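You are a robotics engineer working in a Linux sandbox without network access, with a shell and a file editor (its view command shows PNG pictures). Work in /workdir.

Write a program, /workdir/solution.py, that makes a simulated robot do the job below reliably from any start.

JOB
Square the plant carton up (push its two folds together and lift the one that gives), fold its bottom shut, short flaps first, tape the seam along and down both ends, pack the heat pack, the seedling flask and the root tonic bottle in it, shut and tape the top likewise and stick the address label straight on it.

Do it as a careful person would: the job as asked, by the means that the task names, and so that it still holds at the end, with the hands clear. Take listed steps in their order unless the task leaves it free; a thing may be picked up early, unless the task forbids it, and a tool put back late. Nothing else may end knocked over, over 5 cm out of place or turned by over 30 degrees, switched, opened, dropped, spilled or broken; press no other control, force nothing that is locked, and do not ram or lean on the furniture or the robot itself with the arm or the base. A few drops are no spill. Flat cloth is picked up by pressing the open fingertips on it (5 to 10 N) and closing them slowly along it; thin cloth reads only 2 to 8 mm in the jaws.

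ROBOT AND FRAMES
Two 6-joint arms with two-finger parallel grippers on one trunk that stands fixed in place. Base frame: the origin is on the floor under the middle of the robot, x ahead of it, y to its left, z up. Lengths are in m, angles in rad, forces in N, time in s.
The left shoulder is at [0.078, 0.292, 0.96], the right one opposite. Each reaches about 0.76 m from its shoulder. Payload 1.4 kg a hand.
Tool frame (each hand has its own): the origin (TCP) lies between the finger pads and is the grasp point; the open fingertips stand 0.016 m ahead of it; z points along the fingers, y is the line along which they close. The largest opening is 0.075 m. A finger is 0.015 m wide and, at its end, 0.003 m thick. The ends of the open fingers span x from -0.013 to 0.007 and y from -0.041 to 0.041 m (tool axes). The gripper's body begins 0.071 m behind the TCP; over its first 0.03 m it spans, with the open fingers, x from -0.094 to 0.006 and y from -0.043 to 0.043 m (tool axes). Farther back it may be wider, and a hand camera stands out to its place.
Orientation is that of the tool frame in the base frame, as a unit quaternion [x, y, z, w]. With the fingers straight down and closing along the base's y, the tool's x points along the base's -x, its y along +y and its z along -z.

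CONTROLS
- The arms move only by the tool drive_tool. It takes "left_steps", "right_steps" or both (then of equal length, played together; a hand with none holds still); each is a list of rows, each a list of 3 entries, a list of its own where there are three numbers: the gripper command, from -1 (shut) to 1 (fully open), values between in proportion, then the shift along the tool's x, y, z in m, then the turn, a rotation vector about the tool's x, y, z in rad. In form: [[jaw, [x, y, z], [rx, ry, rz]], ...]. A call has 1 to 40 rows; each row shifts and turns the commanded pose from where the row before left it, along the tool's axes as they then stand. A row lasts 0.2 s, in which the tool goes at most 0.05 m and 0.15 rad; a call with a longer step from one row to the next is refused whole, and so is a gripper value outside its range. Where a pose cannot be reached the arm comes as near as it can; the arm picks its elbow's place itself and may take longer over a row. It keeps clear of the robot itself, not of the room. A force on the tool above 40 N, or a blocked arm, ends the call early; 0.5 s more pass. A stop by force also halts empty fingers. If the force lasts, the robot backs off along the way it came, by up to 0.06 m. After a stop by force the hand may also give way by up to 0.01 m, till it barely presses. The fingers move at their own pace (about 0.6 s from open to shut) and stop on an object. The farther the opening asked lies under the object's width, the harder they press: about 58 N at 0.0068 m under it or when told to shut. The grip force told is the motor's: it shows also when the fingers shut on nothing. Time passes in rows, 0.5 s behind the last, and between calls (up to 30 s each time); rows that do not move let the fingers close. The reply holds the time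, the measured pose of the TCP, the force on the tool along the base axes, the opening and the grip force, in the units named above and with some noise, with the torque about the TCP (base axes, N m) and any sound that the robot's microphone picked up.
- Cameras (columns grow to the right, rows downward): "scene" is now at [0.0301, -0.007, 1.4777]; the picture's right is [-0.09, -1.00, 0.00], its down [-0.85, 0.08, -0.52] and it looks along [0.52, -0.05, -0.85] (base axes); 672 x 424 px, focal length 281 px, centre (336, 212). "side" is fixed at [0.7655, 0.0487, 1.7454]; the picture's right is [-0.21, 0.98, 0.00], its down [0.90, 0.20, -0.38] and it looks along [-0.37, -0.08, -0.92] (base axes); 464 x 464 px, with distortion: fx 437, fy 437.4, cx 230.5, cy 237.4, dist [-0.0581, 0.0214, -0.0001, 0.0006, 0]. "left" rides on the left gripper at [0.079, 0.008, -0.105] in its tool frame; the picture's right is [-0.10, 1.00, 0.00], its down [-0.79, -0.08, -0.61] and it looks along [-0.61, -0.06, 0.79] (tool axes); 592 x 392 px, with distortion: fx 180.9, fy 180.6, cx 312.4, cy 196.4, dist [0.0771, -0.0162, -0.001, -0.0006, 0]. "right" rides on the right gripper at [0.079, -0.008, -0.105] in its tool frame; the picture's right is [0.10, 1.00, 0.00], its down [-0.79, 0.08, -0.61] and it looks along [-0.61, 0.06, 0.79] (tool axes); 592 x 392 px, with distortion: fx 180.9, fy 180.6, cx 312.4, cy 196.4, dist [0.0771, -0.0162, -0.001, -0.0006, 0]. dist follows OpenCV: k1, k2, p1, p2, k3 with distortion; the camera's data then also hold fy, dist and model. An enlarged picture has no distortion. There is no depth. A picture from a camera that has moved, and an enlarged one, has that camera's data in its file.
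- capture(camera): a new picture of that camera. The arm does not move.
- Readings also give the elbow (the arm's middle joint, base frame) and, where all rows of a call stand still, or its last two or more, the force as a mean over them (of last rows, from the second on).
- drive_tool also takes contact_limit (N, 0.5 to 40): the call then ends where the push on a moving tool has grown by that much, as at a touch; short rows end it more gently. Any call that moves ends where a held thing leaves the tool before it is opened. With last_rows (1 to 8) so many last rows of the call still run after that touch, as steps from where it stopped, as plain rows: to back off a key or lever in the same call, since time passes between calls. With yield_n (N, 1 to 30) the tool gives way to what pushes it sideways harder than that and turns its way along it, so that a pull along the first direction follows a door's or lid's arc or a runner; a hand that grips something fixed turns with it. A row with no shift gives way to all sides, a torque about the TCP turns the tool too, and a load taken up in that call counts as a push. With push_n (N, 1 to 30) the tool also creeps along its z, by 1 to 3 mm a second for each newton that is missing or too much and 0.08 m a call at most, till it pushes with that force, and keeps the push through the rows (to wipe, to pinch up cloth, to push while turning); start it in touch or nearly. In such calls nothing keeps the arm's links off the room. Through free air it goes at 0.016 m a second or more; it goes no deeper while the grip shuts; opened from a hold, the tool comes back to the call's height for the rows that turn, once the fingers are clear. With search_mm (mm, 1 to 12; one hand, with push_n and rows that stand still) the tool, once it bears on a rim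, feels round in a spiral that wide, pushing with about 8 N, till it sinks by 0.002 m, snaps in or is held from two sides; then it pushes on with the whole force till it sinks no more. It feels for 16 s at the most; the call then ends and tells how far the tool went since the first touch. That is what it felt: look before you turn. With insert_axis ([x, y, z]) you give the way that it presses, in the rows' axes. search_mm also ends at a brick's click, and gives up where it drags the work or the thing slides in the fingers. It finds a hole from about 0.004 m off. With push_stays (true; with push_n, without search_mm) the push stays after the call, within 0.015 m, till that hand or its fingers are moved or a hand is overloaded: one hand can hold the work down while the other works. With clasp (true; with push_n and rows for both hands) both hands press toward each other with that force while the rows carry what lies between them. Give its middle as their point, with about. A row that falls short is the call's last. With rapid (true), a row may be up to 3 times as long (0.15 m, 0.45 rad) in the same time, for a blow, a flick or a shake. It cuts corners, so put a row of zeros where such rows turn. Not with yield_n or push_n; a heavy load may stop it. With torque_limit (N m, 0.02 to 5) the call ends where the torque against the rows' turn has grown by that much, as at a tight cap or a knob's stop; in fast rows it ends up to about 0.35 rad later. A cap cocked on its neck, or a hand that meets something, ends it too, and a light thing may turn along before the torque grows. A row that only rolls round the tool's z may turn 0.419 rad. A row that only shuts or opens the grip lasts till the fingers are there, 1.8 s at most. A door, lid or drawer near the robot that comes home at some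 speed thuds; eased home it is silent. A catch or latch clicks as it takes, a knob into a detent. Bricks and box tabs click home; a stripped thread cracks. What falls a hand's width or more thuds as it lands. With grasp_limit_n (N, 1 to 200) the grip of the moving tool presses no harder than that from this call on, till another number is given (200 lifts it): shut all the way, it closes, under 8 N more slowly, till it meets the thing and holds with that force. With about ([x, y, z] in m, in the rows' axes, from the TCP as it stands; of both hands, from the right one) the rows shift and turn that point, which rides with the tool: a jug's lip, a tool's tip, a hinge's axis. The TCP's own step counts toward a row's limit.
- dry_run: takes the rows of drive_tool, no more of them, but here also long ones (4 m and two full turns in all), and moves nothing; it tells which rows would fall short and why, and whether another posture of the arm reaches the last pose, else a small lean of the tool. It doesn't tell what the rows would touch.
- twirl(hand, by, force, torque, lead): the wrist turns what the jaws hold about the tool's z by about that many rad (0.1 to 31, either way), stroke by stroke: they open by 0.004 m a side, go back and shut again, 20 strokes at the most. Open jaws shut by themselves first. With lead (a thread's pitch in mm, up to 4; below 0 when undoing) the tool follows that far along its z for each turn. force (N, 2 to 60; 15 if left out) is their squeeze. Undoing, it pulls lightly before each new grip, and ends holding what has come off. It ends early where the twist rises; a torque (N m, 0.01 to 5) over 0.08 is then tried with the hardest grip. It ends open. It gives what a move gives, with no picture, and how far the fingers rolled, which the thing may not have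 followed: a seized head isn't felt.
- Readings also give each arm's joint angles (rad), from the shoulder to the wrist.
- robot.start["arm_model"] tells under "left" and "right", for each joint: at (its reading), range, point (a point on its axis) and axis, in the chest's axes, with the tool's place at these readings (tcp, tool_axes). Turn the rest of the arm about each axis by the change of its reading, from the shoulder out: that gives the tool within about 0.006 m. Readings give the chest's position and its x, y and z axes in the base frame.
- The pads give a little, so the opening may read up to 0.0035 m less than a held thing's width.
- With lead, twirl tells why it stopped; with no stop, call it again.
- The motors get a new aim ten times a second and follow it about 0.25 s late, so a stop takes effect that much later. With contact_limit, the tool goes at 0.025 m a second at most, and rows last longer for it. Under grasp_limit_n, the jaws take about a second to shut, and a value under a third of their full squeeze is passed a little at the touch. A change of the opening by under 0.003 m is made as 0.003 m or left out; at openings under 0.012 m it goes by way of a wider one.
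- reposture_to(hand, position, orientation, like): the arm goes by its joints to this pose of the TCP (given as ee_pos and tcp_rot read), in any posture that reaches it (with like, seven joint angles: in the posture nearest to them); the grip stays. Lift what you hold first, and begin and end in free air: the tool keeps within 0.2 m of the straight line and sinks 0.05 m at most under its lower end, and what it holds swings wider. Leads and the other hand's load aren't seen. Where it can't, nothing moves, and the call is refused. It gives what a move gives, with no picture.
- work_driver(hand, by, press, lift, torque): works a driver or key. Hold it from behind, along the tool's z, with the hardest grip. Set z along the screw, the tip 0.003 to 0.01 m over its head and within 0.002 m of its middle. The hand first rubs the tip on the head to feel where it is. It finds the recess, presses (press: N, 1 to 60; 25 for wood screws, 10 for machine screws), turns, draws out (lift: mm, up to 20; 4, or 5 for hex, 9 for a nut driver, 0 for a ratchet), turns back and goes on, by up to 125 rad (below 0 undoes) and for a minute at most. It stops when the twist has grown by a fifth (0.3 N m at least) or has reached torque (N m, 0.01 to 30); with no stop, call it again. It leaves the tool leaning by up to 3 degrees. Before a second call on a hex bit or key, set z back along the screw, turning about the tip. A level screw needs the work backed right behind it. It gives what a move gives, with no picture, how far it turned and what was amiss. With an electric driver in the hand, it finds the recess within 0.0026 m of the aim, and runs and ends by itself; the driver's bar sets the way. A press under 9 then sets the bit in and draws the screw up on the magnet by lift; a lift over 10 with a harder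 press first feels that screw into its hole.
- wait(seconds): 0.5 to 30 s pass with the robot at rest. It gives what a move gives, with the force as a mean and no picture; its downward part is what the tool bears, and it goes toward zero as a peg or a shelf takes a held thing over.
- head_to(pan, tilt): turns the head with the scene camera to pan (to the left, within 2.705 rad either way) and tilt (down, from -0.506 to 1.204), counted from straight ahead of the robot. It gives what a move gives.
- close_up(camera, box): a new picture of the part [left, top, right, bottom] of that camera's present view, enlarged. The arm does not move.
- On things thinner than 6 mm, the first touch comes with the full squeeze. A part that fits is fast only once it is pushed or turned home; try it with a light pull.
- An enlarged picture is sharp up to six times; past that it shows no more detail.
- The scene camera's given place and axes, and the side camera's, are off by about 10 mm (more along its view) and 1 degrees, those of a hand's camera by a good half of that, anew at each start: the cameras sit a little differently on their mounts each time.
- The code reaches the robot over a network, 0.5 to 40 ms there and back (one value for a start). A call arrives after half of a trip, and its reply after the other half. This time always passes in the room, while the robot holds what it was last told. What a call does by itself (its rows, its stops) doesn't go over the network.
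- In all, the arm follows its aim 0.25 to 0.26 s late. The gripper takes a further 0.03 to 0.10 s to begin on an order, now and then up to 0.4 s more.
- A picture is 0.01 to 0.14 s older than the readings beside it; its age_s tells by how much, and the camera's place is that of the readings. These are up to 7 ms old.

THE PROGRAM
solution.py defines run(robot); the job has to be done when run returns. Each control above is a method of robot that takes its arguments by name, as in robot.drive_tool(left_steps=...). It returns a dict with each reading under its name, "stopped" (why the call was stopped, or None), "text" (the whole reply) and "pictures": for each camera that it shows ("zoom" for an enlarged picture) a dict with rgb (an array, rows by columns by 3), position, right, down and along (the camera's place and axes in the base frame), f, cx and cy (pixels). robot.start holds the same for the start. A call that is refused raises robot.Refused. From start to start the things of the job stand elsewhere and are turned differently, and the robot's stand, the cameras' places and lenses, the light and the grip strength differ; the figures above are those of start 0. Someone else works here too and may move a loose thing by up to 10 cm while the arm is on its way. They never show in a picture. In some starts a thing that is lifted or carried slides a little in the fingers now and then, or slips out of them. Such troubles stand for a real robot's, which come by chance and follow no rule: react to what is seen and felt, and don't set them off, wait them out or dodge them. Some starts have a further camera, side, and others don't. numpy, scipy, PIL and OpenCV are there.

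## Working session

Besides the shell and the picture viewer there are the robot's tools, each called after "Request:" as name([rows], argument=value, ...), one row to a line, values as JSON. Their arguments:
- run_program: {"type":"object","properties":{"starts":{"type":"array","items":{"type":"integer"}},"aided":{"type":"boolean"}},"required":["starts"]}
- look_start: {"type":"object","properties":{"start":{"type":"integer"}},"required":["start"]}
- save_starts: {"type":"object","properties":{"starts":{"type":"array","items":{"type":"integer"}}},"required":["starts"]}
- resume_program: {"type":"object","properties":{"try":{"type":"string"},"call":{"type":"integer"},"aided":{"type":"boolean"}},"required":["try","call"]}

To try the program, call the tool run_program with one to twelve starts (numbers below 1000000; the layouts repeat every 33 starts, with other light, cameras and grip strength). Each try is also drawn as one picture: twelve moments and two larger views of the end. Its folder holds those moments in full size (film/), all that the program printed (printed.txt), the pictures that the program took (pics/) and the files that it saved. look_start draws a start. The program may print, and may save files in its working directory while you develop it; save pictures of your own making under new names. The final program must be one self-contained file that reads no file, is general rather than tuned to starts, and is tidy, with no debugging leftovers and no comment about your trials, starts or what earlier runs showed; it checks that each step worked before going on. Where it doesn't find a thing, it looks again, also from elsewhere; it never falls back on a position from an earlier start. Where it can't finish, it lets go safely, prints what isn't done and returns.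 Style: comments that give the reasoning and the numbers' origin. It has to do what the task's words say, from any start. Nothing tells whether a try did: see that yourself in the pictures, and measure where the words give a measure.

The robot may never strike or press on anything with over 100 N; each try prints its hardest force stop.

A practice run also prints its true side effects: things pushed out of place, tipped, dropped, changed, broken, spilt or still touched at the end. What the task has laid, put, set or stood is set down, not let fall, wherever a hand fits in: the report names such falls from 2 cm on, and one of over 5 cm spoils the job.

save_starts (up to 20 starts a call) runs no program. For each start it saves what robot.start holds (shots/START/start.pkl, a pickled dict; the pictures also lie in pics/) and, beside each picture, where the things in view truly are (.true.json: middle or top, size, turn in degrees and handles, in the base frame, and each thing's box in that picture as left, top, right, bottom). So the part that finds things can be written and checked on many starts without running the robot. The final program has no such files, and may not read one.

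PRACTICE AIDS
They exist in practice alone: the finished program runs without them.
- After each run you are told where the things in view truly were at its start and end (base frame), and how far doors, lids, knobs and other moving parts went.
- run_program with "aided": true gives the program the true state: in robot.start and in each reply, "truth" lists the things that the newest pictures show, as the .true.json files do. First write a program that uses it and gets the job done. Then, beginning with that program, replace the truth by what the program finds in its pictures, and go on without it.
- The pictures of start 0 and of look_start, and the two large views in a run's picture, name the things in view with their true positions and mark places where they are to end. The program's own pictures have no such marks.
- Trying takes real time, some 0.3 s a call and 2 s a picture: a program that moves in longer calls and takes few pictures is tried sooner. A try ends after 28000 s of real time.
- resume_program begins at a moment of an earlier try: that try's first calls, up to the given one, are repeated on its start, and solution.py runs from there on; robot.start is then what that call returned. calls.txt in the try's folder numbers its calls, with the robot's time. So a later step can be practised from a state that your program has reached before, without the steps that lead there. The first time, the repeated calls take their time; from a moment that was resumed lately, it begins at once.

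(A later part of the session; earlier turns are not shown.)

```bash
cd /workdir && ls runs | tail -32 | tr '\n' ' '; cat md mk; cat exp/all.py; ls runs/114_start159; sed -n 1,120p src/dev.py
```

```text
108_start105 108_start99 109_start99 110_start99 111_start99 112_start144 112_start145 112_start146 112_start147 112_start148 112_start151 112_start153 112_start155 112_start156 112_start157 113_start147 114_start158 114_start159 114_start162 114_start163 114_start177 114_start178 114_start181 114_start184 114_start186 114_start190 115_start178 116_start178 117_start163 118_start186 119_start186 120_start186 #!/bin/bash
# ./md RUN START CKPT COUNT "tag tag" ["FOCUS,SPAN,CAMS"] : dev build that runs COUNT steps from a checkpoint with snapshots
cp exp/deb.py /tmp/deb.py
echo "COUNT=$4;TAGS='$5 mishap'.split()" >> /tmp/deb.py
[ -n "$6" ] && echo "FOCUS,SPAN,CAMS=$6" >> /tmp/deb.py
./mk /tmp/deb.py $1 $3 $2
#!/usr/bin/env python3
# usage: mk exp/file.py [RUN ckpt]  -> dev solution.py (optionally with the state of a checkpoint)
import sys,glob,pickle,os
os.chdir('/workdir')
s=''.join(open(f).read() for f in sorted(glob.glob('src/[a-y]_*.py')))+open('src/dev.py').read()
if len(sys.argv)>2:
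    d=glob.glob('runs/%03d_start%s'%(int(sys.argv[2]),sys.argv[4] if len(sys.argv)>4 else '*'))[0];b=open(d+'/ck_%s.pkl'%sys.argv[3],'rb').read()
    s+='_STATE=%r\n'%b; print('resume try',d,'call',pickle.loads(b)[0])
s+=open(sys.argv[1]).read()
compile(s,'solution.py','exec');open('solution.py','w').write(s)
def main(w):
    global DEBUG
    DEBUG=lambda tag: (snap(w.rig,tag,(0.46,0.15,0.8),0.3,('scene',)),tt(w)) if tag=='mishap' else tgun(w) if tag=='grip' else tt(w) if tag in('hooked','pinned','bent') else (snap(w.rig,tag,w.rig.left.aim[:3,3],0.1,('scene',)),tt(w)) if tag in('nudge','nudged') else (snap(w.rig,tag,w.rig.right.aim[:3,3],0.1,('scene','right')),tt(w)) if tag=='hover' else None
    if not hasattr(w,'next'):
        w.prepare();w.next=0;tt(w);ckpt(w,'0')
    steps=w.steps()
    while w.next<min(len(steps),LAST):
        log('=====',w.next,steps[w.next][0],'cpu %.0f'%_time.process_time())
        try: w.do(*steps[w.next][1:]);w.next+=1
        finally: snap(w.rig,'step%d'%w.next,(0.46,0.12,0.8),0.27,('scene',));tt(w)
        ckpt(w,str(w.next))
def tgun(w):
    if not aided(w): return
    t=truth(w.rig).get('green tape gun')
    log('   G',t and {k:t[k] for k in t if k in('centre','handles','yaw','tilt')},'tool',w.rig.left.read()[:3,3])
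LAST=99
calls.txt
ck_0.pkl
ck_1.pkl
film
film.png
log.txt
pics
printed.txt
rec.pkl
s_099_step1.png
s_137_mishap.png
s_171_mishap.png
s_199_mishap.png
s_227_mishap.png
s_255_mishap.png
s_283_mishap.png
s_312_mishap.png
s_313_step1.png
solution.py
v_048_heat.pkl
v_059_bott.pkl
v_062_bott.pkl
v_063_gun.pkl
v_064_gun.pkl
v_069_labe.pkl
v_070_labe.pkl
v_072_gun.pkl
v_102_heat.pkl
v_128_flas.pkl
v_148_flas.pkl
v_150_flas.pkl
v_151_flas.pkl
v_153_flas.pkl
v_155_flas.pkl
v_157_flas.pkl
v_158_flas.pkl
v_159_flas.pkl
v_160_flas.pkl
v_161_flas.pkl
v_163_flas.pkl
v_166_flas.pkl
v_169_flas.pkl
v_176_flas.pkl
v_178_flas.pkl
v_179_flas.pkl
v_181_flas.pkl
v_183_flas.pkl
v_185_flas.pkl
v_186_flas.pkl
v_187_flas.pkl
v_188_flas.pkl
v_189_flas.pkl
v_191_flas.pkl
v_194_flas.pkl
v_197_flas.pkl
v_204_flas.pkl
v_206_flas.pkl
v_207_flas.pkl
v_209_flas.pkl

import pickle, sys, time as _time
np.set_printoptions(precision=4,suppress=True,linewidth=170)
_LOG=open('log.txt','w')
_REC=[]
_N0=0
_STATE=None
def ncall(): return _N0+len(_REC)
def log(*a):
    print(*a,file=_LOG); _LOG.flush()
_call=Rig.call
def _c(self,name,**args):
    r=_call(self,name,**args)
    _REC.append(dict(n=ncall()+1,name=name,args=args,aim={a.hand:a.aim for a in self.arms},told={a.hand:a.told for a in self.arms},r={k:v for k,v in r.items() if k!='pictures'},last={k:v for k,v in self.reply.items() if k not in('pictures','arm_model','truth','text')},
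        pics={c:{a:b for a,b in p.items() if a!='rgb'} for c,p in r['pictures'].items()}))
    if r['stopped'] or 'out of reach' in r['text']:
        log('  !! call',ncall(),name,r['stopped'],[l for l in r['text'].split('\n') if 'reach' in l])
    return r
Rig.call=_c
def st(tag,*arms,C=None,at=None):
    for a in arms or _W.rig.arms:
        M=a.read();p=apply(M,a.push_at if at is None else at)
        log('[%d]'%ncall(),tag,a.hand[0],'tip',(p if C is None else apply(inv(C),p)).round(4),'m-a',((M[:3,3]-a.aim[:3,3])*1000).round(0),'a%.1f'%math.degrees(apart(M,a.aim)[1]),'F',a.force(),'op %.4f'%a.opening())
def truth(rig,keys=None):
    for r in _REC[::-1]:
        if 'truth' in r['r']: return {t['name']:t for t in r['r']['truth']}
    return {t['name']:t for t in rig.robot.start['truth']}
def tr(rig,tag=''):
    t=truth(rig)
    c=t.get('plant carton',{})
    log('   T',tag,c.get('centre'),c.get('yaw'),c.get('tilt'),{''.join(x[0] for x in k.split()[2:]).replace('bbf','Kb').replace('btf','Kt').replace('fbf','Fb').replace('ftf','Ft').replace('lbf','Lb').replace('ltf','Lt').replace('rbf','Rb').replace('rtf','Rt'):v['now'] for k,v in sorted(t.items()) if 'now' in v and 'plant carton' in k})
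def dump():
    pickle.dump(_REC,open('rec.pkl','wb'))
def zoom_at(rig,cam,p,half,name=None):
    if cam not in _W.eyes.wide: _W.eyes.wide[cam]=View(rig.picture(cam))
    v=_W.eyes.wide[cam] if cam=='side' else _W.eyes.lens(cam)
    u=v.project(np.array(p));r=v.f[0]*half/apply(inv(v.T),p)[2];rx=r*v.size[0]/v.size[1]
    pic=rig.picture(cam,[max(0,u[0]-rx),max(0,u[1]-r),min(v.size[0],u[0]+rx),min(v.size[1],u[1]+r)])
    if name: cv2.imwrite(name+'.png',pic['rgb'][:,:,::-1])
    return pic
def snap(rig,name,p=(0.42,0.03,0.82),half=0.22,cams=('scene','side')):
    ims=[]
    for cam in cams:
        try:
            if cam in HANDS: im=rig.picture(cam)['rgb']
            else: im=zoom_at(rig,cam,p,half)['rgb']
        except Exception as e:
            log('snap',cam,e); continue
        ims.append(cv2.resize(im,(im.shape[1]*424//im.shape[0],424),interpolation=cv2.INTER_AREA))
    im=np.hstack(ims)[:,:,::-1].copy()
    cv2.putText(im,name+' [%d]'%ncall(),(5,18),0,0.6,(0,255,255),2)
    cv2.imwrite('s_%03d_%s.png'%(ncall(),name),im)
def note(*a): log('[%d]'%ncall(),*a)
_FT=find_thing;_NV=[0]
def find_thing(view,name,region,yaws=None):
    r=_FT(view,name,region,yaws)
    if (r[1]<0.75 or view.f[0]<200) and _NV[0]<40:
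        _NV[0]+=1;t=truth(_W.rig) if aided(_W) else {}
        pickle.dump((view.__dict__,name,region,r,_W.places.get(name),t),open('v_%03d_%s.pkl'%(ncall(),name[:4]),'wb'))
    return r
class W: pass
import io
class _P(pickle.Pickler):
    def persistent_id(self,o):
        if o is _W.rig.robot: return 'robot'
        if isinstance(o,type) and globals().get(o.__name__) is o and o.__name__ in _OWN: return 'c:'+o.__name__
        if isinstance(o,np.ndarray) and o.ndim==3 and o.dtype==np.uint8: return 'img'
def _load(b,robot):
    class U(pickle.Unpickler):
        def persistent_load(self,k): return robot if k=='robot' else None if k=='img' else globals()[k[2:]]
    return U(io.BytesIO(b)).load()
def ckpt(w,name):
    reply=w.rig.reply;w.rig.reply={k:v for k,v in reply.items() if k not in('pictures','arm_model','truth','text')}
    f=io.BytesIO();_P(f,4).dump(w.__dict__);w.rig.reply=reply
    pickle.dump((ncall(),f.getvalue()),open('ck_%s.pkl'%name,'wb'))
    log('CKPT',name,ncall())
_OWN=('Carton','Thing','Room','Rig','Arm','Eyes','View','Job')
def run(robot):
    global _N0
    w=Job.__new__(Job) if 'Job' in globals() else W()
    if _STATE:
        _N0,b=pickle.loads(_STATE);w.__dict__.update(_load(b,robot))
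        if 'left_ee_pos' in robot.start: w.rig.reply=robot.start
    elif 'Job' in globals(): w.__init__(robot)
    else:
        w.rig=Rig(robot); w.eyes=Eyes(w.rig)
    global _W; _W=w
    try: main(w)
    except Exception:
        import traceback; log(traceback.format_exc()); print('EXC',traceback.format_exc().strip().split(chr(10))[-1][:100])
    finally: dump()
_NAMES={'heat pack':'heat pack','seedling flask':'flask','root tonic bottle':'bottle','address label':'label','green tape gun':'gun'}
def aided(w): return 'truth' in w.rig.robot.start or any('truth' in r['r'] for r in _REC)
def tt(w):
    if not aided(w): return
    t=truth(w.rig);tr(w.rig)
    log('   I',' '.join('%s %s y%.0f t%.0f;'%(n,np.round(t[k]['handles'][0] if n=='gun' else t[k]['centre'],3).tolist(),t[k]['yaw'],t[k].get('tilt',0)) for k,n in _NAMES.items() if k in t))
Failed=Mishap
from scipy.optimize import least_squares
def joints_of(hand, reading):
    s, r = SIDE[hand], reading
    return vec(-s * r[0], r[1], r[3], r[4], s * (r[5] - math.pi / 2), -s * r[6])


def reading_of(hand, q):
    s = SIDE[hand]
    return [float(v) for v in (-s * q[0], q[1], 0.0, q[2], q[3], s * q[4] + math.pi / 2, -s * q[5])]


def on_plane(self, pixels, z):
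    d = self.rays(pixels)
    return self.T[:3, 3] + d * ((z - self.T[2, 3]) / d[..., 2:])
View.on_plane=on_plane
def rays(self, pixels):
    n = (np.asarray(pixels, float) - self.c) / self.f
    if self.dist is not None:
        n = cv2.undistortPoints(n.reshape(-1, 1, 2), np.eye(3), self.dist).reshape(n.shape)
    return np.concatenate([n, np.ones_like(n[..., :1])], -1) @ self.T[:3, :3].T

View.rays=rays
```

```bash
cd /workdir && ./md 114 177 2 1 "x"; ./dg 114 177 160 | head -20
```

```text
resume try runs/114_start177 call 207
start177: 
   S9 [496] MISHAP the jaws missed the flap++++++
```

Request:
resume_program(try="runs/114_start177", call=207, aided=true)

```text
start 177: the program ran to its end; ended at 407 s after 89 calls; force stops 0; side effects: none; picture: runs/121_start177/film.png
truly, at the start (base frame, m): plant carton middle [0.47, 0.02, 0.742], turned -82.0 degrees; heat pack middle [0.687, 0.204, 0.751], turned 0.0 degrees; plant carton inside top [0.421, 0.013, 0.818], turned -82.0 degrees; seedling flask middle [0.551, 0.207, 0.779], turned 179.0 degrees; root tonic bottle middle [0.665, 0.104, 0.781], turned -103.0 degrees; address label middle [0.44, -0.321, 0.815], turned -109.0 degrees; plant carton back bottom flap middle [0.398, -0.142, 0.751], turned to 0.0 degrees (shut 90.0, open 0.0); plant carton front bottom flap middle [0.377, 0.007, 0.742], turned to 0.0 degrees (shut 90.0, open 0.0); plant carton left bottom flap middle [0.376, 0.042, 0.748], turned to 0.0 degrees (shut 90.0, open 0.0); plant carton back wall middle [0.491, -0.129, 0.751], turned to 178.0 degrees (shut 90.0, open 0.0); plant carton left wall middle [0.466, 0.054, 0.748], turned to 2.0 degrees (shut 90.0, open 0.0); label feeder middle [0.464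, -0.33, 0.777], turned -109.0 degrees; plant carton back top flap middle [0.584, -0.116, 0.751], turned to 0.0 degrees (shut 90.0, open 0.0); plant carton front top flap middle [0.563, 0.032, 0.742], turned to 0.0 degrees (shut 90.0, open 0.0); plant carton left top flap middle [0.555, 0.067, 0.748], turned to 0.0 degrees (shut 90.0, open 0.0); green tape gun middle [0.573, 0.32, 0.769], turned 0.0 degrees
truly, at the end (base frame, m): plant carton middle [0.504, 0.002, 0.742], turned -87.0 degrees; heat pack middle [0.524, 0.279, 0.751], turned -2.0 degrees; plant carton inside top [0.455, 0.0, 0.819], turned -87.0 degrees; seedling flask middle [0.389, 0.34, 0.779], turned -172.0 degrees; root tonic bottle middle [0.406, 0.24, 0.781], turned -103.0 degrees; address label middle [0.44, -0.321, 0.815], turned -109.0 degrees; green tape gun middle [0.296, 0.584, 0.769], turned -32.0 degrees; label feeder middle [0.464, -0.33, 0.777], turned -109.0 degrees; pot deck middle [0.568, -0.645, 0.754], turned -2.0 degrees
truly, parts that move: plant carton back bottom flap turns from 90 (shut) to 0 (open) degrees: 0 at the start, -19.3 to 0.5 on the way, -6.6 at the end; plant carton front bottom flap turns from 90 (shut) to 0 (open) degrees: 0 at the start, -0.1 to 0.2 on the way, -0 at the end; plant carton left bottom flap turns from 90 (shut) to 0 (open) degrees: 0 at the start, 0 to 1.5 on the way, 1.3 at the end; plant carton back wall turns from 90 (shut) to 0 (open) degrees: 178 at the start, 45 to 178 on the way, 89.1 at the end; plant carton left wall turns from 90 (shut) to 0 (open) degrees: 2 at the start, 2 to 135 on the way, 90.9 at the end; plant carton back top flap turns from 90 (shut) to 0 (open) degrees: 0 at the start, 0 to 0 on the way, 0 at the end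; plant carton front top flap turns from 90 (shut) to 0 (open) degrees: 0 at the start, 0 to 0 on the way, 0 at the end; plant carton left top flap turns from 90 (shut) to 0 (open) degrees: 0 at the start, 0 to 0 on the way, 0 at the end
```

```bash
cd /workdir && ./dg 114 181 160 | head; ./dg 114 158 160 | head; ./md 114 181 7 3 "x"
```

```text
start181: 
   S4  !! call 286 drive_tool row 3 (right hand): the held thing left the to
   S7 [389] MISHAP the roller has left the seam | [418] MISHAP the jaws missed the flap+++++

start158: 
   S4  !! call 293 drive_tool row 3 (right hand): the held thing left the to
   S7  !! call 386 drive_tool None ['left hand out of reach, approached as f+++ | [389] MISHAP an arm was held back short of its aim | [417] MISHAP no hand find

resume try runs/114_start181 call 344
```

Request:
resume_program(try="runs/114_start181", call=344, aided=true)

```text
start 181: the program ran to its end; ended at 1154 s after 420 calls; force stops 1, the hardest at 40 N; side effects: mo gun is still touched; picture: runs/122_start181/film.png
truly, at the start (base frame, m): heat pack middle [0.571, 0.357, 0.751], turned -161.0 degrees; plant carton inside top [0.358, 0.151, 0.818], turned -95.0 degrees; seedling flask middle [0.329, 0.319, 0.779], turned -82.0 degrees; root tonic bottle middle [0.602, 0.172, 0.781], turned -155.0 degrees; address label middle [0.463, -0.21, 0.815], turned -90.0 degrees; plant carton back bottom flap middle [0.301, 0.006, 0.751], turned to 0.0 degrees (shut 90.0, open 0.0); plant carton left bottom flap middle [0.321, 0.19, 0.748], turned to 0.0 degrees (shut 90.0, open 0.0); plant carton back wall middle [0.395, -0.002, 0.751], turned to 178.0 degrees (shut 90.0, open 0.0); plant carton front bottom flap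 middle [0.314, 0.155, 0.742], turned to 0.0 degrees (shut 90.0, open 0.0); plant carton left wall middle [0.41, 0.182, 0.748], turned to 2.0 degrees (shut 90.0, open 0.0); plant carton back top flap middle [0.488, -0.01, 0.751], turned to 0.0 degrees (shut 90.0, open 0.0); plant carton left top flap middle [0.5, 0.174, 0.748], turned to 0.0 degrees (shut 90.0, open 0.0); green tape gun middle [0.457, 0.479, 0.769], turned 2.0 degrees; label feeder middle [0.489, -0.21, 0.777], turned -90.0 degrees; plant carton front top flap middle [0.501, 0.139, 0.742], turned to 0.0 degrees (shut 90.0, open 0.0)
truly, at the end (base frame, m): plant carton middle [0.471, 0.126, 0.871], turned -148.0 degrees; heat pack middle [0.525, 0.492, 0.751], turned -157.0 degrees; plant carton inside top [0.512, 0.061, 0.921], turned -148.0 degrees; seedling flask middle [0.289, 0.491, 0.779], turned -47.0 degrees; root tonic bottle middle [0.394, 0.493, 0.781], turned -117.0 degrees; address label middle [0.463, -0.21, 0.815], turned -90.0 degrees; green tape gun middle [0.173, 0.758, 0.872], turned -9.0 degrees; plant carton left bottom flap middle [0.577, 0.1, 0.921], turned to 92.8 degrees (shut 90.0, open 0.0); plant carton back bottom flap middle [0.537, 0.031, 0.927], turned to 90.4 degrees (shut 90.0, open 0.0); plant carton front bottom flap middle [0.491, 0.093, 0.927], turned to 90.3 degrees (shut 90.0, open 0.0); plant carton right bottom flap middle [0.451, 0.024, 0.923], turned to 91.0 degrees (shut 90.0, open 0.0); plant carton left wall middle [0.609, 0.121, 0.871], turned to 91.9 degrees (shut 90.0, open 0.0); plant carton back wall middle [0.557, -0.002, 0.871], turned to 88.1 degrees (shut 90.0, open 0.0); plant carton right wall middle [0.419, 0.003, 0.871], turned to 91.9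 degrees (shut 90.0, open 0.0); plant carton left top flap middle [0.609, 0.121, 0.782], turned to -0.0 degrees (shut 90.0, open 0.0); plant carton back top flap middle [0.557, -0.002, 0.778], turned to -0.1 degrees (shut 90.0, open 0.0)
truly, parts that move: plant carton back bottom flap turns from 90 (shut) to 0 (open) degrees: 0 at the start, -24.6 to 90.4 on the way, 90.4 at the end; plant carton left bottom flap turns from 90 (shut) to 0 (open) degrees: 0 at the start, 0 to 156.2 on the way, 92.8 at the end; plant carton back wall turns from 90 (shut) to 0 (open) degrees: 178 at the start, 45 to 178 on the way, 88.1 at the end; plant carton front bottom flap turns from 90 (shut) to 0 (open) degrees: 0 at the start, -1.4 to 90.4 on the way, 90.3 at the end; plant carton left wall turns from 90 (shut) to 0 (open) degrees: 2 at the start, 2 to 135 on the way, 91.9 at the end; plant carton back top flap turns from 90 (shut) to 0 (open) degrees: 0 at the start, -1 to 3.1 on the way, -0.1 at the end; plant carton left top flap turns from 90 (shut) to 0 (open) degrees: 0 at the start, 0 to 0 on the way, -0 at the end; plant carton front top flap turns from 90 (shut) to 0 (open) degrees: 0 at the start, -1.2 to 3.3 on the way, 1.3 at the end
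EXC <run_path>.Mishap: stopped in row 2 (right hand): the arm was blocked (hand on something outside); t
```

```bash
cd /workdir && ./lv | cut -c1-200 | tail -40; ./md 114 158 7 1 "x"
```

```text
[742] last look gun 0.6404494382022472 0.0008594406464834769
[743] close in [-0.0024 -0.0009  0.0005]
[747] pick gun 0.022 0.022
[751] carton False [0.5351 0.06   0.871 ] 89.01796513549377 [41490] fill 0.989 off 0.0062
  !! call 760 drive_tool stopped in row 2 (right hand): the arm was blocked (hand on something outside); the commanded pose is now
[762] MISHAP stopped in row 2 (right hand): the arm was blocked (hand on something outside); the commanded pose is now the measure
[763] mishap l tip [0.3132 0.6827 0.8677] m-a [-0. -0. -0.] a0.2 F [ 0.8  0.4 -2.6] op 0.0220
[763] mishap r tip [0.5777 0.0908 1.0225] m-a [ -1.  -2. -10.] a1.5 F [8.1 7.  2.7] op 0.0511
   T  [0.471, 0.126, 0.871] -148.0 90 {'Kb': 90.4, 'Kt': -0.1, 'bw': 88.1, 'Fb': 90.3, 'Lb': 92.8, 'Lt': -0.0, 'lw': 91.9, 'Rb': 9
   T  [0.471, 0.126, 0.871] -148.0 90 {'Kb': 90.4, 'Kt': -0.1, 'bw': 88.1, 'Fb': 90.3, 'Lb': 92.8, 'Lt': -0.0, 'lw': 91.9, 'Rb': 9
Traceback (most recent call last):
  File "solution.py", line 3023, in run
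    try: main(w)
         ~~~~^^^
  File "solution.py", line 3063, in main
    try: w.do(*steps[w.next][1:]);w.next+=1
         ~~~~^^^^^^^^^^^^^^^^^^^^
  File "solution.py", line 2868, in do
    raise mishap
  File "solution.py", line 2859, in do
    step()
    ~~~~^^
  File "solution.py", line 2910, in tape
    self.tape_seam()
    ~~~~~~~~~~~~~~^^
  File "solution.py", line 2422, in tape_seam
    self.shut_long_flaps()
    ~~~~~~~~~~~~~~~~~~~~^^
  File "solution.py", line 2310, in shut_long_flaps
    arm.move(at(z), step=0.005, push=-force * UP)
    ~~~~~~~~^^^^^^^^^^^^^^^^^^^^^^^^^^^^^^^^^^^^^
  File "solution.py", line 257, in move
    return self.rig.play({self: through(self.aim, ways, step, turn)}, {self: push}, **options)
           ~~~~~~~~~~~~~^^^^^^^^^^^^^^^^^^^^^^^^^^^^^^^^^^^^^^^^^^^^^^^^^^^^^^^^^^^^^^^^^^^^^^
  File "solution.py", line 331, in play
    done = self.drive(commands, options)
  File "solution.py", line 372, in drive
    raise Mishap(reply["stopped"])
<run_path>.Mishap: stopped in row 2 (right hand): the arm was blocked (hand on something outside); the commanded pose is now the m

resume try runs/114_start158 call 350
```

```bash
cd /workdir; ./lv 122 | cut -c1-170 | head -60; cat src/k_tape.py
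```

```text
===== 7 shut and tape the bottom cpu 1
[351] last look gun 0.6741573033707865 0.00226999108658918
[352] close in [ 0.     -0.0015 -0.0004]
[357] pick gun 0.022 0.022
[361] carton False [0.4564 0.0287 0.871 ] 89.01796513549377 [33229] fill 0.986 off 0.0026
[369] shut [ 0.05   -0.0014 -0.0006]
[371] held [ 0.0501  0.0018 -0.0021]
[374] grip [-0.0027  0.     -0.0122] roller [ 0.0033 -0.      0.0003] share 0.32
[393] rips near end 5
[394] grip [-0.0025  0.     -0.0125] roller [ 0.0031  0.     -0.0002] share 0.30
[402] rips top 7
[403] grip [-0.0031 -0.     -0.0088] roller [0.0031 0.     0.0085] share 0.26
[428] MISHAP the roller has left the seam
[429] mishap l tip [0.4713 0.1019 1.0462] m-a [-21.   0. -28.] a1.2 F [ 6.3 -0.5 -5.5] op 0.0220
[429] mishap r tip [0.4216 0.01   1.025 ] m-a [ 1. -0. -3.] a0.4 F [ 0.5  1.  -0.9] op 0.0749
   T  [0.405, 0.105, 0.871] -152.0 90 {'Kb': 90.4, 'Kt': 0.2, 'bw': 88.1, 'Fb': 90.3, 'Lb': 92.7, 'lw': 91.9, 'Rb': 90.9, 'Rt': -0
[435] low way False
[448] carton False [0.4601 0.0375 0.871 ] 89.01796513549377 [37604] fill 0.960 off 0.0156
[457] last look gun 0.6235955056179775 0.004276753466930724
[458] close in [-0.0019 -0.0001  0.0007]
[463] pick gun 0.022 0.022
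[467] carton False [0.4639 0.0375 0.871 ] 89.01796513549377 [40966] fill 0.985 off 0.0038
[475] shut [ 0.0359 -0.0023 -0.0005]
[477] held [ 0.0496  0.0013 -0.0022]
[480] grip [-0.0048  0.     -0.0093] roller [ 0.0052 -0.      0.0004] share 0.31
[496] rips near end 3
[497] grip [-0.0045  0.     -0.0098] roller [ 0.0049 -0.      0.    ] share 0.31
[505] rips top 7
[506] grip [-0.0046  0.     -0.0075] roller [ 0.0046 -0.      0.0066] share 0.27
[531] MISHAP the roller has left the seam
[532] mishap l tip [0.501  0.1376 1.0326] m-a [-35.  -4. -24.] a0.5 F [ 6.8  0.2 -2.4] op 0.0220
[532] mishap r tip [0.4249 0.0211 1.0248] m-a [ 1.  1. -3.] a0.3 F [-3.  -2.6 -3. ] op 0.0745
   T  [0.426, 0.111, 0.871] -151.0 90 {'Kb': 90.4, 'bw': 88.1, 'Fb': 90.4, 'Ft': 1.5, 'Lb': 92.8, 'lw': 91.9, 'Rb': 91.0, 'Rt': 0.
[538] low way False
[548] carton False [0.4833 0.045  0.871 ] 89.01796513549377 [38205] fill 0.972 off 0.0243
[559] last look gun 0.6629213483146067 0.0012362786872375075
[560] close in [-0.0001 -0.      0.0007]
[561] pick gun 0.022 0.022
[565] carton False [0.487  0.0444 0.871 ] 89.01796513549377 [41444] fill 0.989 off 0.0062
[576] shut [ 0.0352 -0.0016 -0.0007]
[578] held [ 0.0509  0.0013 -0.0014]
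[581] grip [-0.0037  0.     -0.0114] roller [0.0042 0.     0.001 ] share 0.31
[599] rips near end 1
[600] grip [-0.0035 -0.     -0.0124] roller [ 0.0041  0.     -0.0001] share 0.29
[609] MISHAP the roller has left the seam
[610] mishap l tip [0.5251 0.144  0.9996] m-a [-34.  -3. -18.] a1.3 F [-2.3 -0.5 -5.5] op 0.0220
[610] mishap r tip [ 0.2523 -0.5427  0.9892] m-a [-1.  1. -1.] a0.4 F [ 1.8 -2.   1.2] op 0.0749
   T  [0.447, 0.113, 0.871] -148.0 90 {'Kb': 90.4, 'bw': 88.1, 'Fb': 90.3, 'Lb': 92.8, 'Lt': -0.0, 'lw': 91.9, 'Rb': 91.0}
[612] low way False
  !! call 614 drive_tool stopped in row 16 (left hand): the arm was blocked; the commanded pose is now the measured one []
[614] MISHAP stopped in row 16 (left hand): the arm was blocked; the commanded pose is now the measured one
[615] mishap l tip [0.5472 0.3939 0.9246] m-a [0. 0. 0.] a0.0 F [-5.2 -1.3 -3.5] op 0.0220
[615] mishap r tip [ 0.2532 -0.5423  0.9892] m-a [0. 0. 0.] a0.0 F [-1.  0.  0.] op 0.0749
   T  [0.447, 0.113, 0.871] -148.0 90 {}
  !! call 616 wait stopped (left hand): the force on the tool passed its limit at 40 N (the readings are from after the stop); the
[618] low way False
[630] carton False [0.5082 0.0488 0.871 ] 89.01796513549377 [38937] fill 0.975 off 0.0323
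[639] last look gun 0.6348314606741573 0.004756521129812202
[640] close in [-0.0026 -0.0007  0.0008]
[642] pick gun 0.022 0.022


# --------------------------------------------------------------------- taping
# The gun's frame lies in its handle: x toward the roller, y toward the side of the roll, z along the roll's axis.
# It lays tape toward its -y, and the blade behind the roller bites when the handle is leant far back.

ROLLER, ROLLER_RADIUS = vec(0.236, -0.033, 0), 0.012
GUN_WEIGHT, GUN_MIDDLE = 4.0, vec(0.115, 0.015, 0)
HANDLE_WIDTH = 0.022
GUN_LIFT = 0.05                         # its sagging head then clears the table by 2 cm
FINGER_EDGE = vec(0.005, 0, TIP)        # where sloping fingers touch a level face
# The tape takes from about 4.5 N on and drags with 1 N. Card slides at a quarter of its load, between hand and
# top alike, so the hand that holds the carton presses with as much as it can without counting as blocked.
WALL_PUSH, TOP_PUSH, DRAG, HOLD_PUSH = 5.7, 8.0, 1.1, 15.0
TAB = 0.052                             # how far the roller goes down each end
SPRUNG = rad(54)                        # where long flaps rest that have been pressed shut
STRETCHES = ("near end", "top", "far end")
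FIRST_LEAN, LAST_LEAN = rad(8), rad(-52)
# The wrist cannot roll far enough to hold the gun upright in the grip in which it can take it from its place,
# so the gun is laid down crosswise and taken again with the hand turned round.
WORK_GRIP = pose((0.04, 0, -0.004), frame(-UP, -EY))
CARRYING_GRIPS = [pose(WORK_GRIP[:3, 3], rot(EY, -rad(lean)) @ frame(-UP, EY)) for lean in (0, 8, 16, 24, 32, 40)]
GUN_BALLS = np.array([(x, 0, 0, 0.017) for x in np.linspace(-0.045, 0.075, 6)] + [(*ROLL, 0.03)]
                     + [(*(ROLL + vec(0.044 * math.cos(a), 0.044 * math.sin(a), z)), 0.011)
                        for a in np.arange(14) * math.pi / 7 for z in (-0.018, 0.018)]
                     + [(x, y, z, 0.012) for x, y in (ROLLER[:2], (0.215, -0.018), (0.19, -0.02), (0.195, 0.005)) for z in (-0.016, 0.016)])
ROLL_FACE = [("green", disc(ROLL + 0.025 * UP, 0.037, 0.0), True), ("tape", disc(ROLL + 0.025 * UP, 0.054, 0.0), True)]


def seam_frame(carton):
    """At the middle of the shut upper face: x along the seam, away from the robot, z up."""
    s = unit(carton.T[:3, 0] * (1, 1, 0))
    s *= np.sign(s[0] + s[1])
    return pose(carton.T[:3, 3] + RIM * UP, np.column_stack([s, np.cross(UP, s), UP]))


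def gun_pose(x, z, lean, y=0.0):
    """In the seam's frame: the gun with the roller's middle at (x, y, z) and the handle leant back by lean."""
    R = rot(EY, -lean) @ np.column_stack([-UP, -EX, EY])
    return pose(vec(x, y, z) - R @ ROLLER, R)


def hold_pose(x, heading, slope, z=0.0):
    """In the seam's frame: the open right hand with a fingertip on each long flap."""
    return tip_pose(vec(x, 0, z), pointing(rad(heading), rad(slope), math.pi), FINGER_EDGE)


class Taping(Folding):
    """The left hand works the gun while the right hand holds the flaps down."""

    def take_gun(self, grip):
        arm = self.rig.left
        arm.jaw = OPEN
        T = self.reach_for("gun", arm, lambda: (lean_in(arm, shifted(self.places["gun"] @ grip, 0.08 * UP)), self.places["gun"] @ grip))
        arm.move(shifted(T, 0.035 * UP))
        self.close_in(arm, "gun", T)
        self.pick_up(arm, "gun", grip, HANDLE_WIDTH, 200)
        if self.gun_home is None:
            self.gun_home = self.taken[0]
        self.hold_gun(grip)
        arm.move(shifted(T, GUN_LIFT * UP))

    def hold_gun(self, grip):
        arm = self.rig.left
        self.taken, self.held["left"] = (self.taken[0], grip), placed_balls(inv(grip), GUN_BALLS)
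        arm.weight, arm.weight_at, arm.push_at = GUN_WEIGHT, apply(inv(grip), GUN_MIDDLE), apply(inv(grip), ROLLER)

    def raise_gun(self):
        arm = self.rig.left
        arm.move(lean_in(arm, shifted(arm.aim, max(0.0, TABLE + 0.145 - arm.aim[2, 3]) * UP)))

    def see_grip(self):
        """The work grip as it really is: the gun can slide and tilt between the pads, and its roll shows how far."""
        T, view = self.rig.left.read(), self.eyes.look("left")
        maps = colour_maps(view, plan_grid(0.3, 0.6, -0.2, 0.2, TABLE, 0.01))

        def gun(x):
            return T @ inv(pose(WORK_GRIP[:3, 3] + (x[0], 0, x[1]), rot(EY, x[2]) @ WORK_GRIP[:3, :3]))

        G, share = max((fit_parts(view, maps, ROLL_FACE, lambda x: gun(x + (slide, 0, tilt)), (0.01, 0.003, 0.1))
                        for slide in (0, -0.008, -0.016, 0.008) for tilt in (0, -0.08, -0.16, 0.08)), key=lambda fit: fit[1])
        note("grip", (inv(G) @ T)[:3, 3] - WORK_GRIP[:3, 3], "roller", apply(WORK_GRIP @ inv(T) @ G, ROLLER) - ROLLER, "share %.2f" % share)
        if DEBUG: DEBUG("grip")
        if share < 0.1:
            raise Mishap("the gun sits badly in the hand")
        return inv(G) @ T

    def lay_gun(self, G, grip):
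        """The heavy gun is carried no higher than it has to be."""
        arm, T = self.rig.left, shifted(G @ grip, GUN_LIFT * UP)
        ways = [through(arm.aim, [shifted(blend(arm.aim, T, 0.5), (*d, 0)), T]) for d in
                ((0, 0), (-0.05, 0), (0, 0.05), (-0.08, -0.03), (-0.1, -0.08))] if arm.aim[2, 3] < T[2, 3] + 0.02 else []
        need = min(0.01, *(self.gap(arm, P, ("table",)) - 0.003 for P in (arm.aim, T)))
        way = next((way for way in ways if min(self.gap(arm, P, ("table",)) for P in way) > need), None)
        note("low way", way is not None)
        if way:
            self.rig.play({arm: way})
        else:
            self.raise_gun()
            self.travel(arm, lean_in(arm, shifted(G @ grip, 0.12 * UP)))
        arm.move(T, shifted(G @ grip, 0.02 * UP))
        arm.settle(0.002)
        arm.move(G @ grip, step=0.005)
        arm.load, arm.weight = None, 0.0
        arm.move(arm.aim)
        arm.grip(OPEN)
        self.held["left"] = np.zeros((0, 4))
        arm.move(shifted(G @ grip, 0.035 * UP), lean_in(arm, shifted(G @ grip, 0.08 * UP)))
        self.put("gun", G)

    def carry_gun(self, G):
        """Lay the gun at G, with the fingers as upright as the reach allows."""
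        arm = self.rig.left
        grip = max(CARRYING_GRIPS, key=lambda grip: min(0.12, *(arm.margin(shifted(P @ grip, 0.04 * UP)) for P in (G, self.places["gun"]))))
        self.take_gun(grip)
        self.lay_gun(G, grip)

    def crosswise(self):
        """A place for the gun on the free front of the bench, square to the arm and far to the left."""
        arm, others, best = self.rig.left, [t for name, t in self.things.items() if name != "gun"], (-1.0, None)
        for x in self.table_edge + vec(-0.02, 0.005, 0.03, 0.055, 0.08):
            for y in self.bench_edge + np.arange(0.04, 0.22, 0.02):
                R = rot(UP, math.atan2(y + 0.09 - BASE_Y, x - 0.09 - BASE_X) - rad(95))
                G = pose(vec(x, y, FRAME_Z["gun"]) - R @ ROLL, R)
                room = min(clearance(placed_balls(G, GUN_BALLS), others),
                           *(self.gap(arm, shifted(G @ grip, z * UP), ("arm", "gun", "table"), MAX_OPENING)
                             for grip in (WORK_GRIP, CARRYING_GRIPS[0]) for z in (0, 0.04)))
                best = max(best, (min(room, 0.015) + 0.03 * (y - x), G), key=lambda b: b[0])
        return best[1]

    def roller(self):
        """Where the roller's middle is in the seam's frame."""
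        arm = self.rig.left
        return apply(inv(self.seam) @ arm.read(), arm.push_at)

    def steer(self, x, z, lean, along, up, step=0.005):
        """Take the roller to (x, z) with this push, and keep it over the seam. Returns where it got to."""
        self.rig.left.move(self.seam @ gun_pose(x, z, lean, self.across) @ self.taken[1], step=step, turn=0.07,
                           push=self.seam[:3, :3] @ vec(along, 0, up))
        self.sounds += self.rig.reply.get("heard") or ""
        at = self.roller()
        self.across = np.clip(self.across - 0.6 * at[1], -0.015, 0.015)
        note("steer", vec(x, z, lean, along, up), at, self.rig.reply.get("heard"))
        return at

    def expect_roller(self, is_on_track):
        if not is_on_track or abs(self.roller()[1]) > 0.018:
            raise Mishap("the roller has left the seam")

    def expect_tape(self, stretch, rips):
        """The tape rips off its roll audibly for every 2 cm that are laid."""
        note("rips", stretch, self.sounds.count("rip"))
        if self.sounds.count("rip") >= rips:
            self.taped.add((self.carton.upper_end(), stretch))
        self.sounds = ""
        if (self.carton.upper_end(), stretch) not in self.taped:
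            raise Mishap("the tape did not take on the " + stretch)

    def shut_long_flaps(self):
        """Catch both sprung flaps from above. Near their free edges they take less force to hold down."""
        arm, S = self.rig.right, self.seam

        def at(z):      # steep fingers keep the camera, which hangs under the hand, off the flaps
            return lean_in(arm, S @ hold_pose(0.05, 10, 58, z), apply(S, (0.05, 0, z)))

        arm.jaw, arm.push_at = OPEN, FINGER_EDGE
        self.travel(arm, at(0.09))
        self.check_carton()
        arm.move(at(0.065))
        arm.settle()
        arm.move(at(0.042), step=0.006)
        for z, opening, force in ((0.03, 0.075, 7), (0.015, 0.075, 10), (0.006, 0.05, 12), (0.002, 0.045, 12.5)):
            arm.jaw = jaw_for(opening)
            arm.move(at(z), step=0.005, push=-force * UP)
        self.set_carton(with_flaps(self.carton, LONG_FLAPS, math.pi / 2))
        self.rig.call("wait", seconds=SET_TIME)
        note("shut", apply(inv(S) @ arm.read(), FINGER_EDGE))
        if not -0.009 < apply(inv(S) @ arm.read(), FINGER_EDGE)[2] < 0.015:
            raise Mishap("the long flaps do not shut")

    def hold_aside(self):
        """Swing the holding arm aside to make room for the gun."""
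        arm = self.rig.right
        arm.jaw = OPEN
        arm.move(self.seam @ hold_pose(0.05, 66, 24), turn=0.06, push=-11 * UP)
        arm.move(arm.aim, push=-HOLD_PUSH * UP)
        note("held", apply(inv(self.seam) @ arm.read(), FINGER_EDGE))

    def lift_hold(self, height=0.05):
        arm = self.rig.right
        arm.move(arm.aim, push=-4 * UP)
        arm.move(*(lean_in(arm, shifted(arm.aim, s * height * UP)) for s in (0.5, 1)), step=0.01)

    def tape_first_end(self):
        """Up the near wall and round its edge. The soft arm would spring past the edge, so the push is eased there."""
        r, lean = ROLLER_RADIUS, FIRST_LEAN
        self.across = 0.0
        near = self.seam @ gun_pose(-END - r - 0.02, -TAB, lean)
        self.travel(self.rig.left, near @ self.taken[1])
        self.hold_gun(self.see_grip())
        self.rig.left.move(near @ self.taken[1])
        self.rig.left.settle(0.0015, 3)
        self.steer(-END - r, -TAB, lean, 0, 0)
        wall = self.steer(-END - r, -TAB, lean, 2, 0)[0]
        self.steer(wall, -TAB, lean, 4, 0)
        self.steer(wall, -TAB, lean, WALL_PUSH, DRAG / 2)
        high = 0.0      # under the push the soft arm rides up the wall
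        for z in (-0.036, -0.021, -0.008):
            at = self.steer(wall, z - high, lean, WALL_PUSH, DRAG)
            self.expect_roller(at[0] < wall + 0.022)
            high += at[2] - z
        z = -0.004 - high / 2
        wall = self.steer(wall, z, lean, 2, DRAG)[0]
        while self.steer(wall, z := z + 0.004, lean, 2, DRAG)[0] < wall + 0.008:
            self.expect_roller(z < 0.035)
        x = edge = wall + r - 0.004        # the grip gives
        while self.steer(x := max(x + 0.004, edge + 0.014), z, lean, DRAG / 2, DRAG)[0] < edge + 0.01:
            self.expect_roller(x < edge + 0.035)
        for force in (1.5, 4, TOP_PUSH):
            self.expect_roller(self.steer(x, r, lean, DRAG / 2, -force)[2] > 0)
        self.steer(edge + 0.045, r, lean, DRAG / 2, -TOP_PUSH)
        self.expect_tape("near end", 2)
        self.see_grip()
        return edge

    def tape_top(self, edge):
        r = ROLLER_RADIUS
        self.lift_hold()
        self.park(self.rig.right)
        for s in np.arange(1, 6) / 5:
            lean = FIRST_LEAN + s * (LAST_LEAN - FIRST_LEAN)
            self.expect_roller(self.steer(edge + 0.04 + s * (2 * END - 0.07), r, lean, DRAG / 2, -TOP_PUSH, 0.008)[2] > -0.004)
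        self.expect_tape("top", 4)
        self.see_grip()
        arm, T = self.rig.right, self.seam @ hold_pose(-0.04, 20, 45)
        self.travel(arm, shifted(T, 0.03 * UP))
        arm.settle(0.002)
        arm.move(T, step=0.008, push=-3 * UP)
        arm.move(T, push=-9 * UP)
        arm.move(T, push=-HOLD_PUSH * UP)

    def tape_last_end(self, edge):
        r, lean, x = ROLLER_RADIUS, LAST_LEAN, edge - 0.014
        self.steer(x, r, lean, DRAG / 2, -TOP_PUSH)
        top = self.steer(x, r, lean, DRAG / 2, -2.5)[2]
        while self.steer(x := x + 0.004, top, lean, DRAG / 2, -2.5)[2] > top - 0.009:
            self.expect_roller(x < edge + 0.04)
        z, x = -0.012, max(x - 0.004, edge + r)
        while (at := self.steer(x, z, lean, -1, -DRAG / 2))[2] > -0.01:
            self.expect_roller((z := z - 0.004) > -0.032)
        sag = max(0.0, z - at[2] - 0.004)
        wall = self.steer(x, z + sag, lean, -3, -DRAG / 2)[0]
        for z in (z, -0.035, -TAB):
            self.expect_roller(self.steer(wall, z + sag, lean, -WALL_PUSH, -DRAG / 2)[0] > wall - 0.015)
        self.steer(wall, -TAB, lean, 0, 0)
        self.steer(wall + 0.02, -TAB + 0.01, rad(-42), 0, 0)
        self.steer(wall + 0.025, 0.06, rad(-25), 0, 0, 0.012)
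        self.expect_tape("far end", 1)

    def break_off(self):
        """The gun leaves first, while the other hand still holds the carton against the tape's pull.

        That hand then rises above the flaps, which may spring up after it.
        """
        left, right = self.rig.arms
        near = [arm for arm in self.rig.arms if self.things["carton"].gap(self.balls(arm, arm.read())) < 0.03]
        if "rip" in self.sounds:
            self.taped.add((self.carton.upper_end(), "begun"))
        if (self.carton.upper_end(), "top") not in self.taped and self.carton.flaps[self.carton.upper_end()][FRONT] > SPRUNG:
            self.set_carton(with_flaps(self.carton, LONG_FLAPS, SPRUNG))
        left.restart()
        try:
            if left in near:
                out = self.seam[:3, :3] @ vec(0.015 * np.sign(self.roller()[0]), 0, 0.01)
                left.move(shifted(left.aim, out), lean_in(left, shifted(left.aim, out + self.seam[:3, :3] @ vec(0, 0.05, 0.11))), step=0.012)
        finally:
            if right in near:
                self.lift_hold(0.1)

    def is_untaped(self):
        return all(end != self.carton.upper_end() for end, _ in self.taped)

    def tape_seam(self):
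        self.seam, self.sounds = seam_frame(self.carton), ""
        try:
            self.shut_long_flaps()
            self.hold_aside()
            edge = self.tape_first_end()
            self.tape_top(edge)
            self.tape_last_end(edge + 2 * END)
        except Mishap:
            self.break_off()
            raise
        self.lift_hold()
        self.park(self.rig.right)
```

```bash
cd /workdir && sed -n '/^\[393\]/,/^\[429\]/p' runs/122_start181/log.txt | cut -c1-170 | head -60; ls runs/122_start181/*.png
```

```text
[393] steer [-0.0613  0.012   0.1396  0.55   -8.    ] [-0.0599 -0.0047  0.0121] rip
[393] rips near end 5
[394] grip [-0.0025  0.     -0.0125] roller [ 0.0031  0.     -0.0002] share 0.30
[398] steer [-0.0349  0.012  -0.0698  0.55   -8.    ] [-0.0344 -0.0009  0.0102] rip
[399] steer [-0.0035  0.012  -0.2793  0.55   -8.    ] [-0.0049  0.0004  0.0092] rip, rip
[400] steer [ 0.0279  0.012  -0.4887  0.55   -8.    ] [0.0248 0.0032 0.0082] rip
[401] steer [ 0.0593  0.012  -0.6981  0.55   -8.    ] [0.0553 0.0023 0.0073] rip, rip
[402] steer [ 0.0907  0.012  -0.9076  0.55   -8.    ] [0.0892 0.0003 0.0074] rip
[402] rips top 7
[403] grip [-0.0031 -0.     -0.0088] roller [0.0031 0.     0.0085] share 0.26
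[409] steer [ 0.1067  0.012  -0.9076  0.55   -8.    ] [ 0.1053  0.0022 -0.0106] rip
[410] steer [ 0.1067  0.012  -0.9076  0.55   -2.5   ] [ 0.1025  0.0001 -0.0152] None
[411] steer [ 0.1107 -0.0152 -0.9076  0.55   -2.5   ] [ 0.1117 -0.0043  0.0078] None
[412] steer [ 0.1147 -0.0152 -0.9076  0.55   -2.5   ] [ 0.1113 -0.0038  0.0059] None
[413] steer [ 0.1187 -0.0152 -0.9076  0.55   -2.5   ] [ 0.1113  0.     -0.0004] None
[414] steer [ 0.1227 -0.0152 -0.9076  0.55   -2.5   ] [ 0.1092  0.0035 -0.01  ] None
[415] steer [ 0.1267 -0.0152 -0.9076  0.55   -2.5   ] [ 0.1169 -0.0009  0.0048] None
[416] steer [ 0.1307 -0.0152 -0.9076  0.55   -2.5   ] [ 0.1177 -0.0002  0.0187] None
[417] steer [ 0.1347 -0.0152 -0.9076  0.55   -2.5   ] [0.1178 0.0012 0.032 ] None
[418] steer [ 0.1387 -0.0152 -0.9076  0.55   -2.5   ] [0.1117 0.0057 0.0423] None
[419] steer [ 0.1427 -0.0152 -0.9076  0.55   -2.5   ] [0.1038 0.0059 0.0348] rip
[420] steer [ 0.1467 -0.0152 -0.9076  0.55   -2.5   ] [ 0.1033  0.0091 -0.0032] None
[421] steer [ 0.1507 -0.0152 -0.9076  0.55   -2.5   ] [ 0.1144  0.0046 -0.0226] None
[422] steer [ 0.1547 -0.0152 -0.9076  0.55   -2.5   ] [ 0.1279  0.0069 -0.0668] None
[423] steer [ 0.1507 -0.012  -0.9076 -1.     -0.55  ] [ 0.1174  0.001  -0.0107] None
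[424] steer [ 0.1507 -0.012  -0.9076 -3.     -0.55  ] [ 0.1018  0.0029 -0.008 ] None
[425] steer [ 0.1018 -0.012  -0.9076 -5.7    -0.55  ] [ 0.0541 -0.0066  0.0238] snap, rip
[428] MISHAP the roller has left the seam
[429] mishap l tip [0.4713 0.1019 1.0462] m-a [-21.   0. -28.] a1.2 F [ 6.3 -0.5 -5.5] op 0.0220
runs/122_start181/film.png
runs/122_start181/s_429_mishap.png
runs/122_start181/s_532_mishap.png
runs/122_start181/s_610_mishap.png
runs/122_start181/s_615_mishap.png
runs/122_start181/s_661_mishap.png
runs/122_start181/s_714_mishap.png
runs/122_start181/s_763_mishap.png
runs/122_start181/s_764_step7.png
```

```bash
cd /workdir && cat rc; python3 - <<'E'
import pickle,numpy as np
np.set_printoptions(precision=3,suppress=True,linewidth=170)
R=pickle.load(open('runs/122_start181/rec.pkl','rb'))
for r in R:
    if 400<=r['n']<=426 and 'left_ee_pos' in r['r']:
        q=r['r'];print(r['n'],r['name'][:5],q['time'],np.array(q['left_joint angles'])[[0,1,3,4,5,6]],q['left_contact_force'],q['left_opening'],len(r['args'].get('left_steps',[])),q.get('heard'))
E
```

```text
#!/usr/bin/env python3
# ./rc RUN START a b [hand] : calls a..b with aim, told and read poses
import sys,pickle,numpy as np
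np.set_printoptions(precision=3,suppress=True,linewidth=200)
run,start,a,b=map(int,sys.argv[1:5]);h=sys.argv[5] if len(sys.argv)>5 else 'left'
for r in pickle.load(open('/workdir/runs/%03d_start%d/rec.pkl'%(run,start),'rb')):
    if a<=r['n']<=b:
        l=r['last'];rows=r['args'].get(h+'_steps')
        print(r['n'],r['name'][:6],len(rows) if rows else '-','aim',r['aim'][h][:3,3],'told',r['told'][h][:3,3],'read',np.array(l[h+'_ee_pos']),'q',np.round(l[h+'_joint angles'],2)[[0,1,3,4,5,6]],'F',np.round(l[h+'_contact_force']),'op %.3f'%l[h+'_opening'],(r['r']['stopped'] or '')[:40])
400 drive 611.5 [ 0.187  0.363  1.552 -0.171  0.646  0.321] [-7.9, 0.4, 0.1] 0.022 10 rip
401 drive 613.9 [ 0.089  0.641  1.234 -0.117  0.536  0.52 ] [-11.3, -0.9, -0.1] 0.022 9 rip, rip
402 drive 616.2 [0.017 0.983 0.763 0.003 0.459 0.723] [1.6, -1.5, 4.6] 0.022 9 rip
404 drive 621.6 [0.016 0.983 0.763 0.003 0.461 0.724] [-2.7, -0.9, 3.0] 0.022 0 None
405 drive 622.3 [0.016 0.983 0.763 0.003 0.461 0.724] [-2.7, -1.2, 3.4] 0.022 0 None
406 drive 623.6 [0.014 0.984 0.763 0.    0.461 0.724] [-2.4, 0.4, 2.9] 0.022 0 None
407 drive 624.5 [0.014 0.984 0.763 0.    0.459 0.724] [-2.8, 0.5, 1.0] 0.022 0 None
408 drive 625.2 [0.014 0.984 0.763 0.    0.459 0.724] [-2.9, -0.4, 1.9] 0.022 0 None
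409 drive 626.5 [0.002 1.141 0.518 0.134 0.447 0.705] [-9.3, -0.4, -0.3] 0.022 4 rip
410 drive 627.2 [0.005 1.192 0.447 0.188 0.457 0.712] [0.7, 1.0, -3.7] 0.022 1 None
411 drive 628.9 [-0.003  1.1    0.567  0.016  0.452  0.77 ] [-4.1, -0.6, 4.5] 0.022 6 None
412 drive 629.6 [-0.005  1.136  0.508  0.054  0.449  0.771] [-4.6, -1.2, 2.3] 0.022 1 None
413 drive 630.4 [-0.01   1.182  0.443  0.106  0.442  0.771] [-0.5, -1.5, 1.5] 0.022 1 None
414 drive 631.3 [-0.014  1.279  0.297  0.201  0.435  0.777] [0.2, -1.4, 1.8] 0.022 1 None
415 drive 632.0 [-0.014  1.244  0.3    0.155  0.436  0.778] [-3.0, -1.7, 2.1] 0.022 1 None
416 drive 632.9 [-0.017  1.236  0.269  0.148  0.426  0.794] [-3.6, -0.8, 5.7] 0.022 1 None
417 drive 633.6 [-0.024  1.225  0.264  0.124  0.421  0.833] [-3.2, 0.5, 6.8] 0.022 1 None
418 drive 634.4 [-0.031  1.22   0.26   0.141  0.419  0.871] [-3.5, 0.5, 9.3] 0.022 1 None
419 drive 635.3 [-0.028  1.241  0.265  0.161  0.419  0.888] [-4.1, -0.4, 6.3] 0.022 2 rip
420 drive 636.4 [-0.024  1.297  0.278  0.197  0.414  0.833] [3.3, -0.7, -1.8] 0.022 2 None
421 drive 637.3 [-0.019  1.3    0.304  0.157  0.422  0.778] [5.8, 0.0, -4.7] 0.022 2 None
422 drive 638.0 [-0.023  1.367  0.291  0.157  0.428  0.693] [5.4, -0.3, -6.9] 0.022 1 None
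423 drive 638.9 [-0.009  1.22   0.384  0.129  0.428  0.731] [7.6, -0.2, -4.7] 0.022 2 None
424 drive 639.7 [0.002 1.246 0.34  0.176 0.407 0.757] [5.9, 0.3, -3.2] 0.022 1 None
425 drive 642.2 [0.054 1.08  0.616 0.054 0.407 0.859] [4.5, -0.2, -0.3] 0.022 10 snap, rip
426 drive 645.3 [-0.035  1.023  0.29   0.475  0.333  0.812] [3.3, -0.7, -6.0] 0.022 13 snap
```

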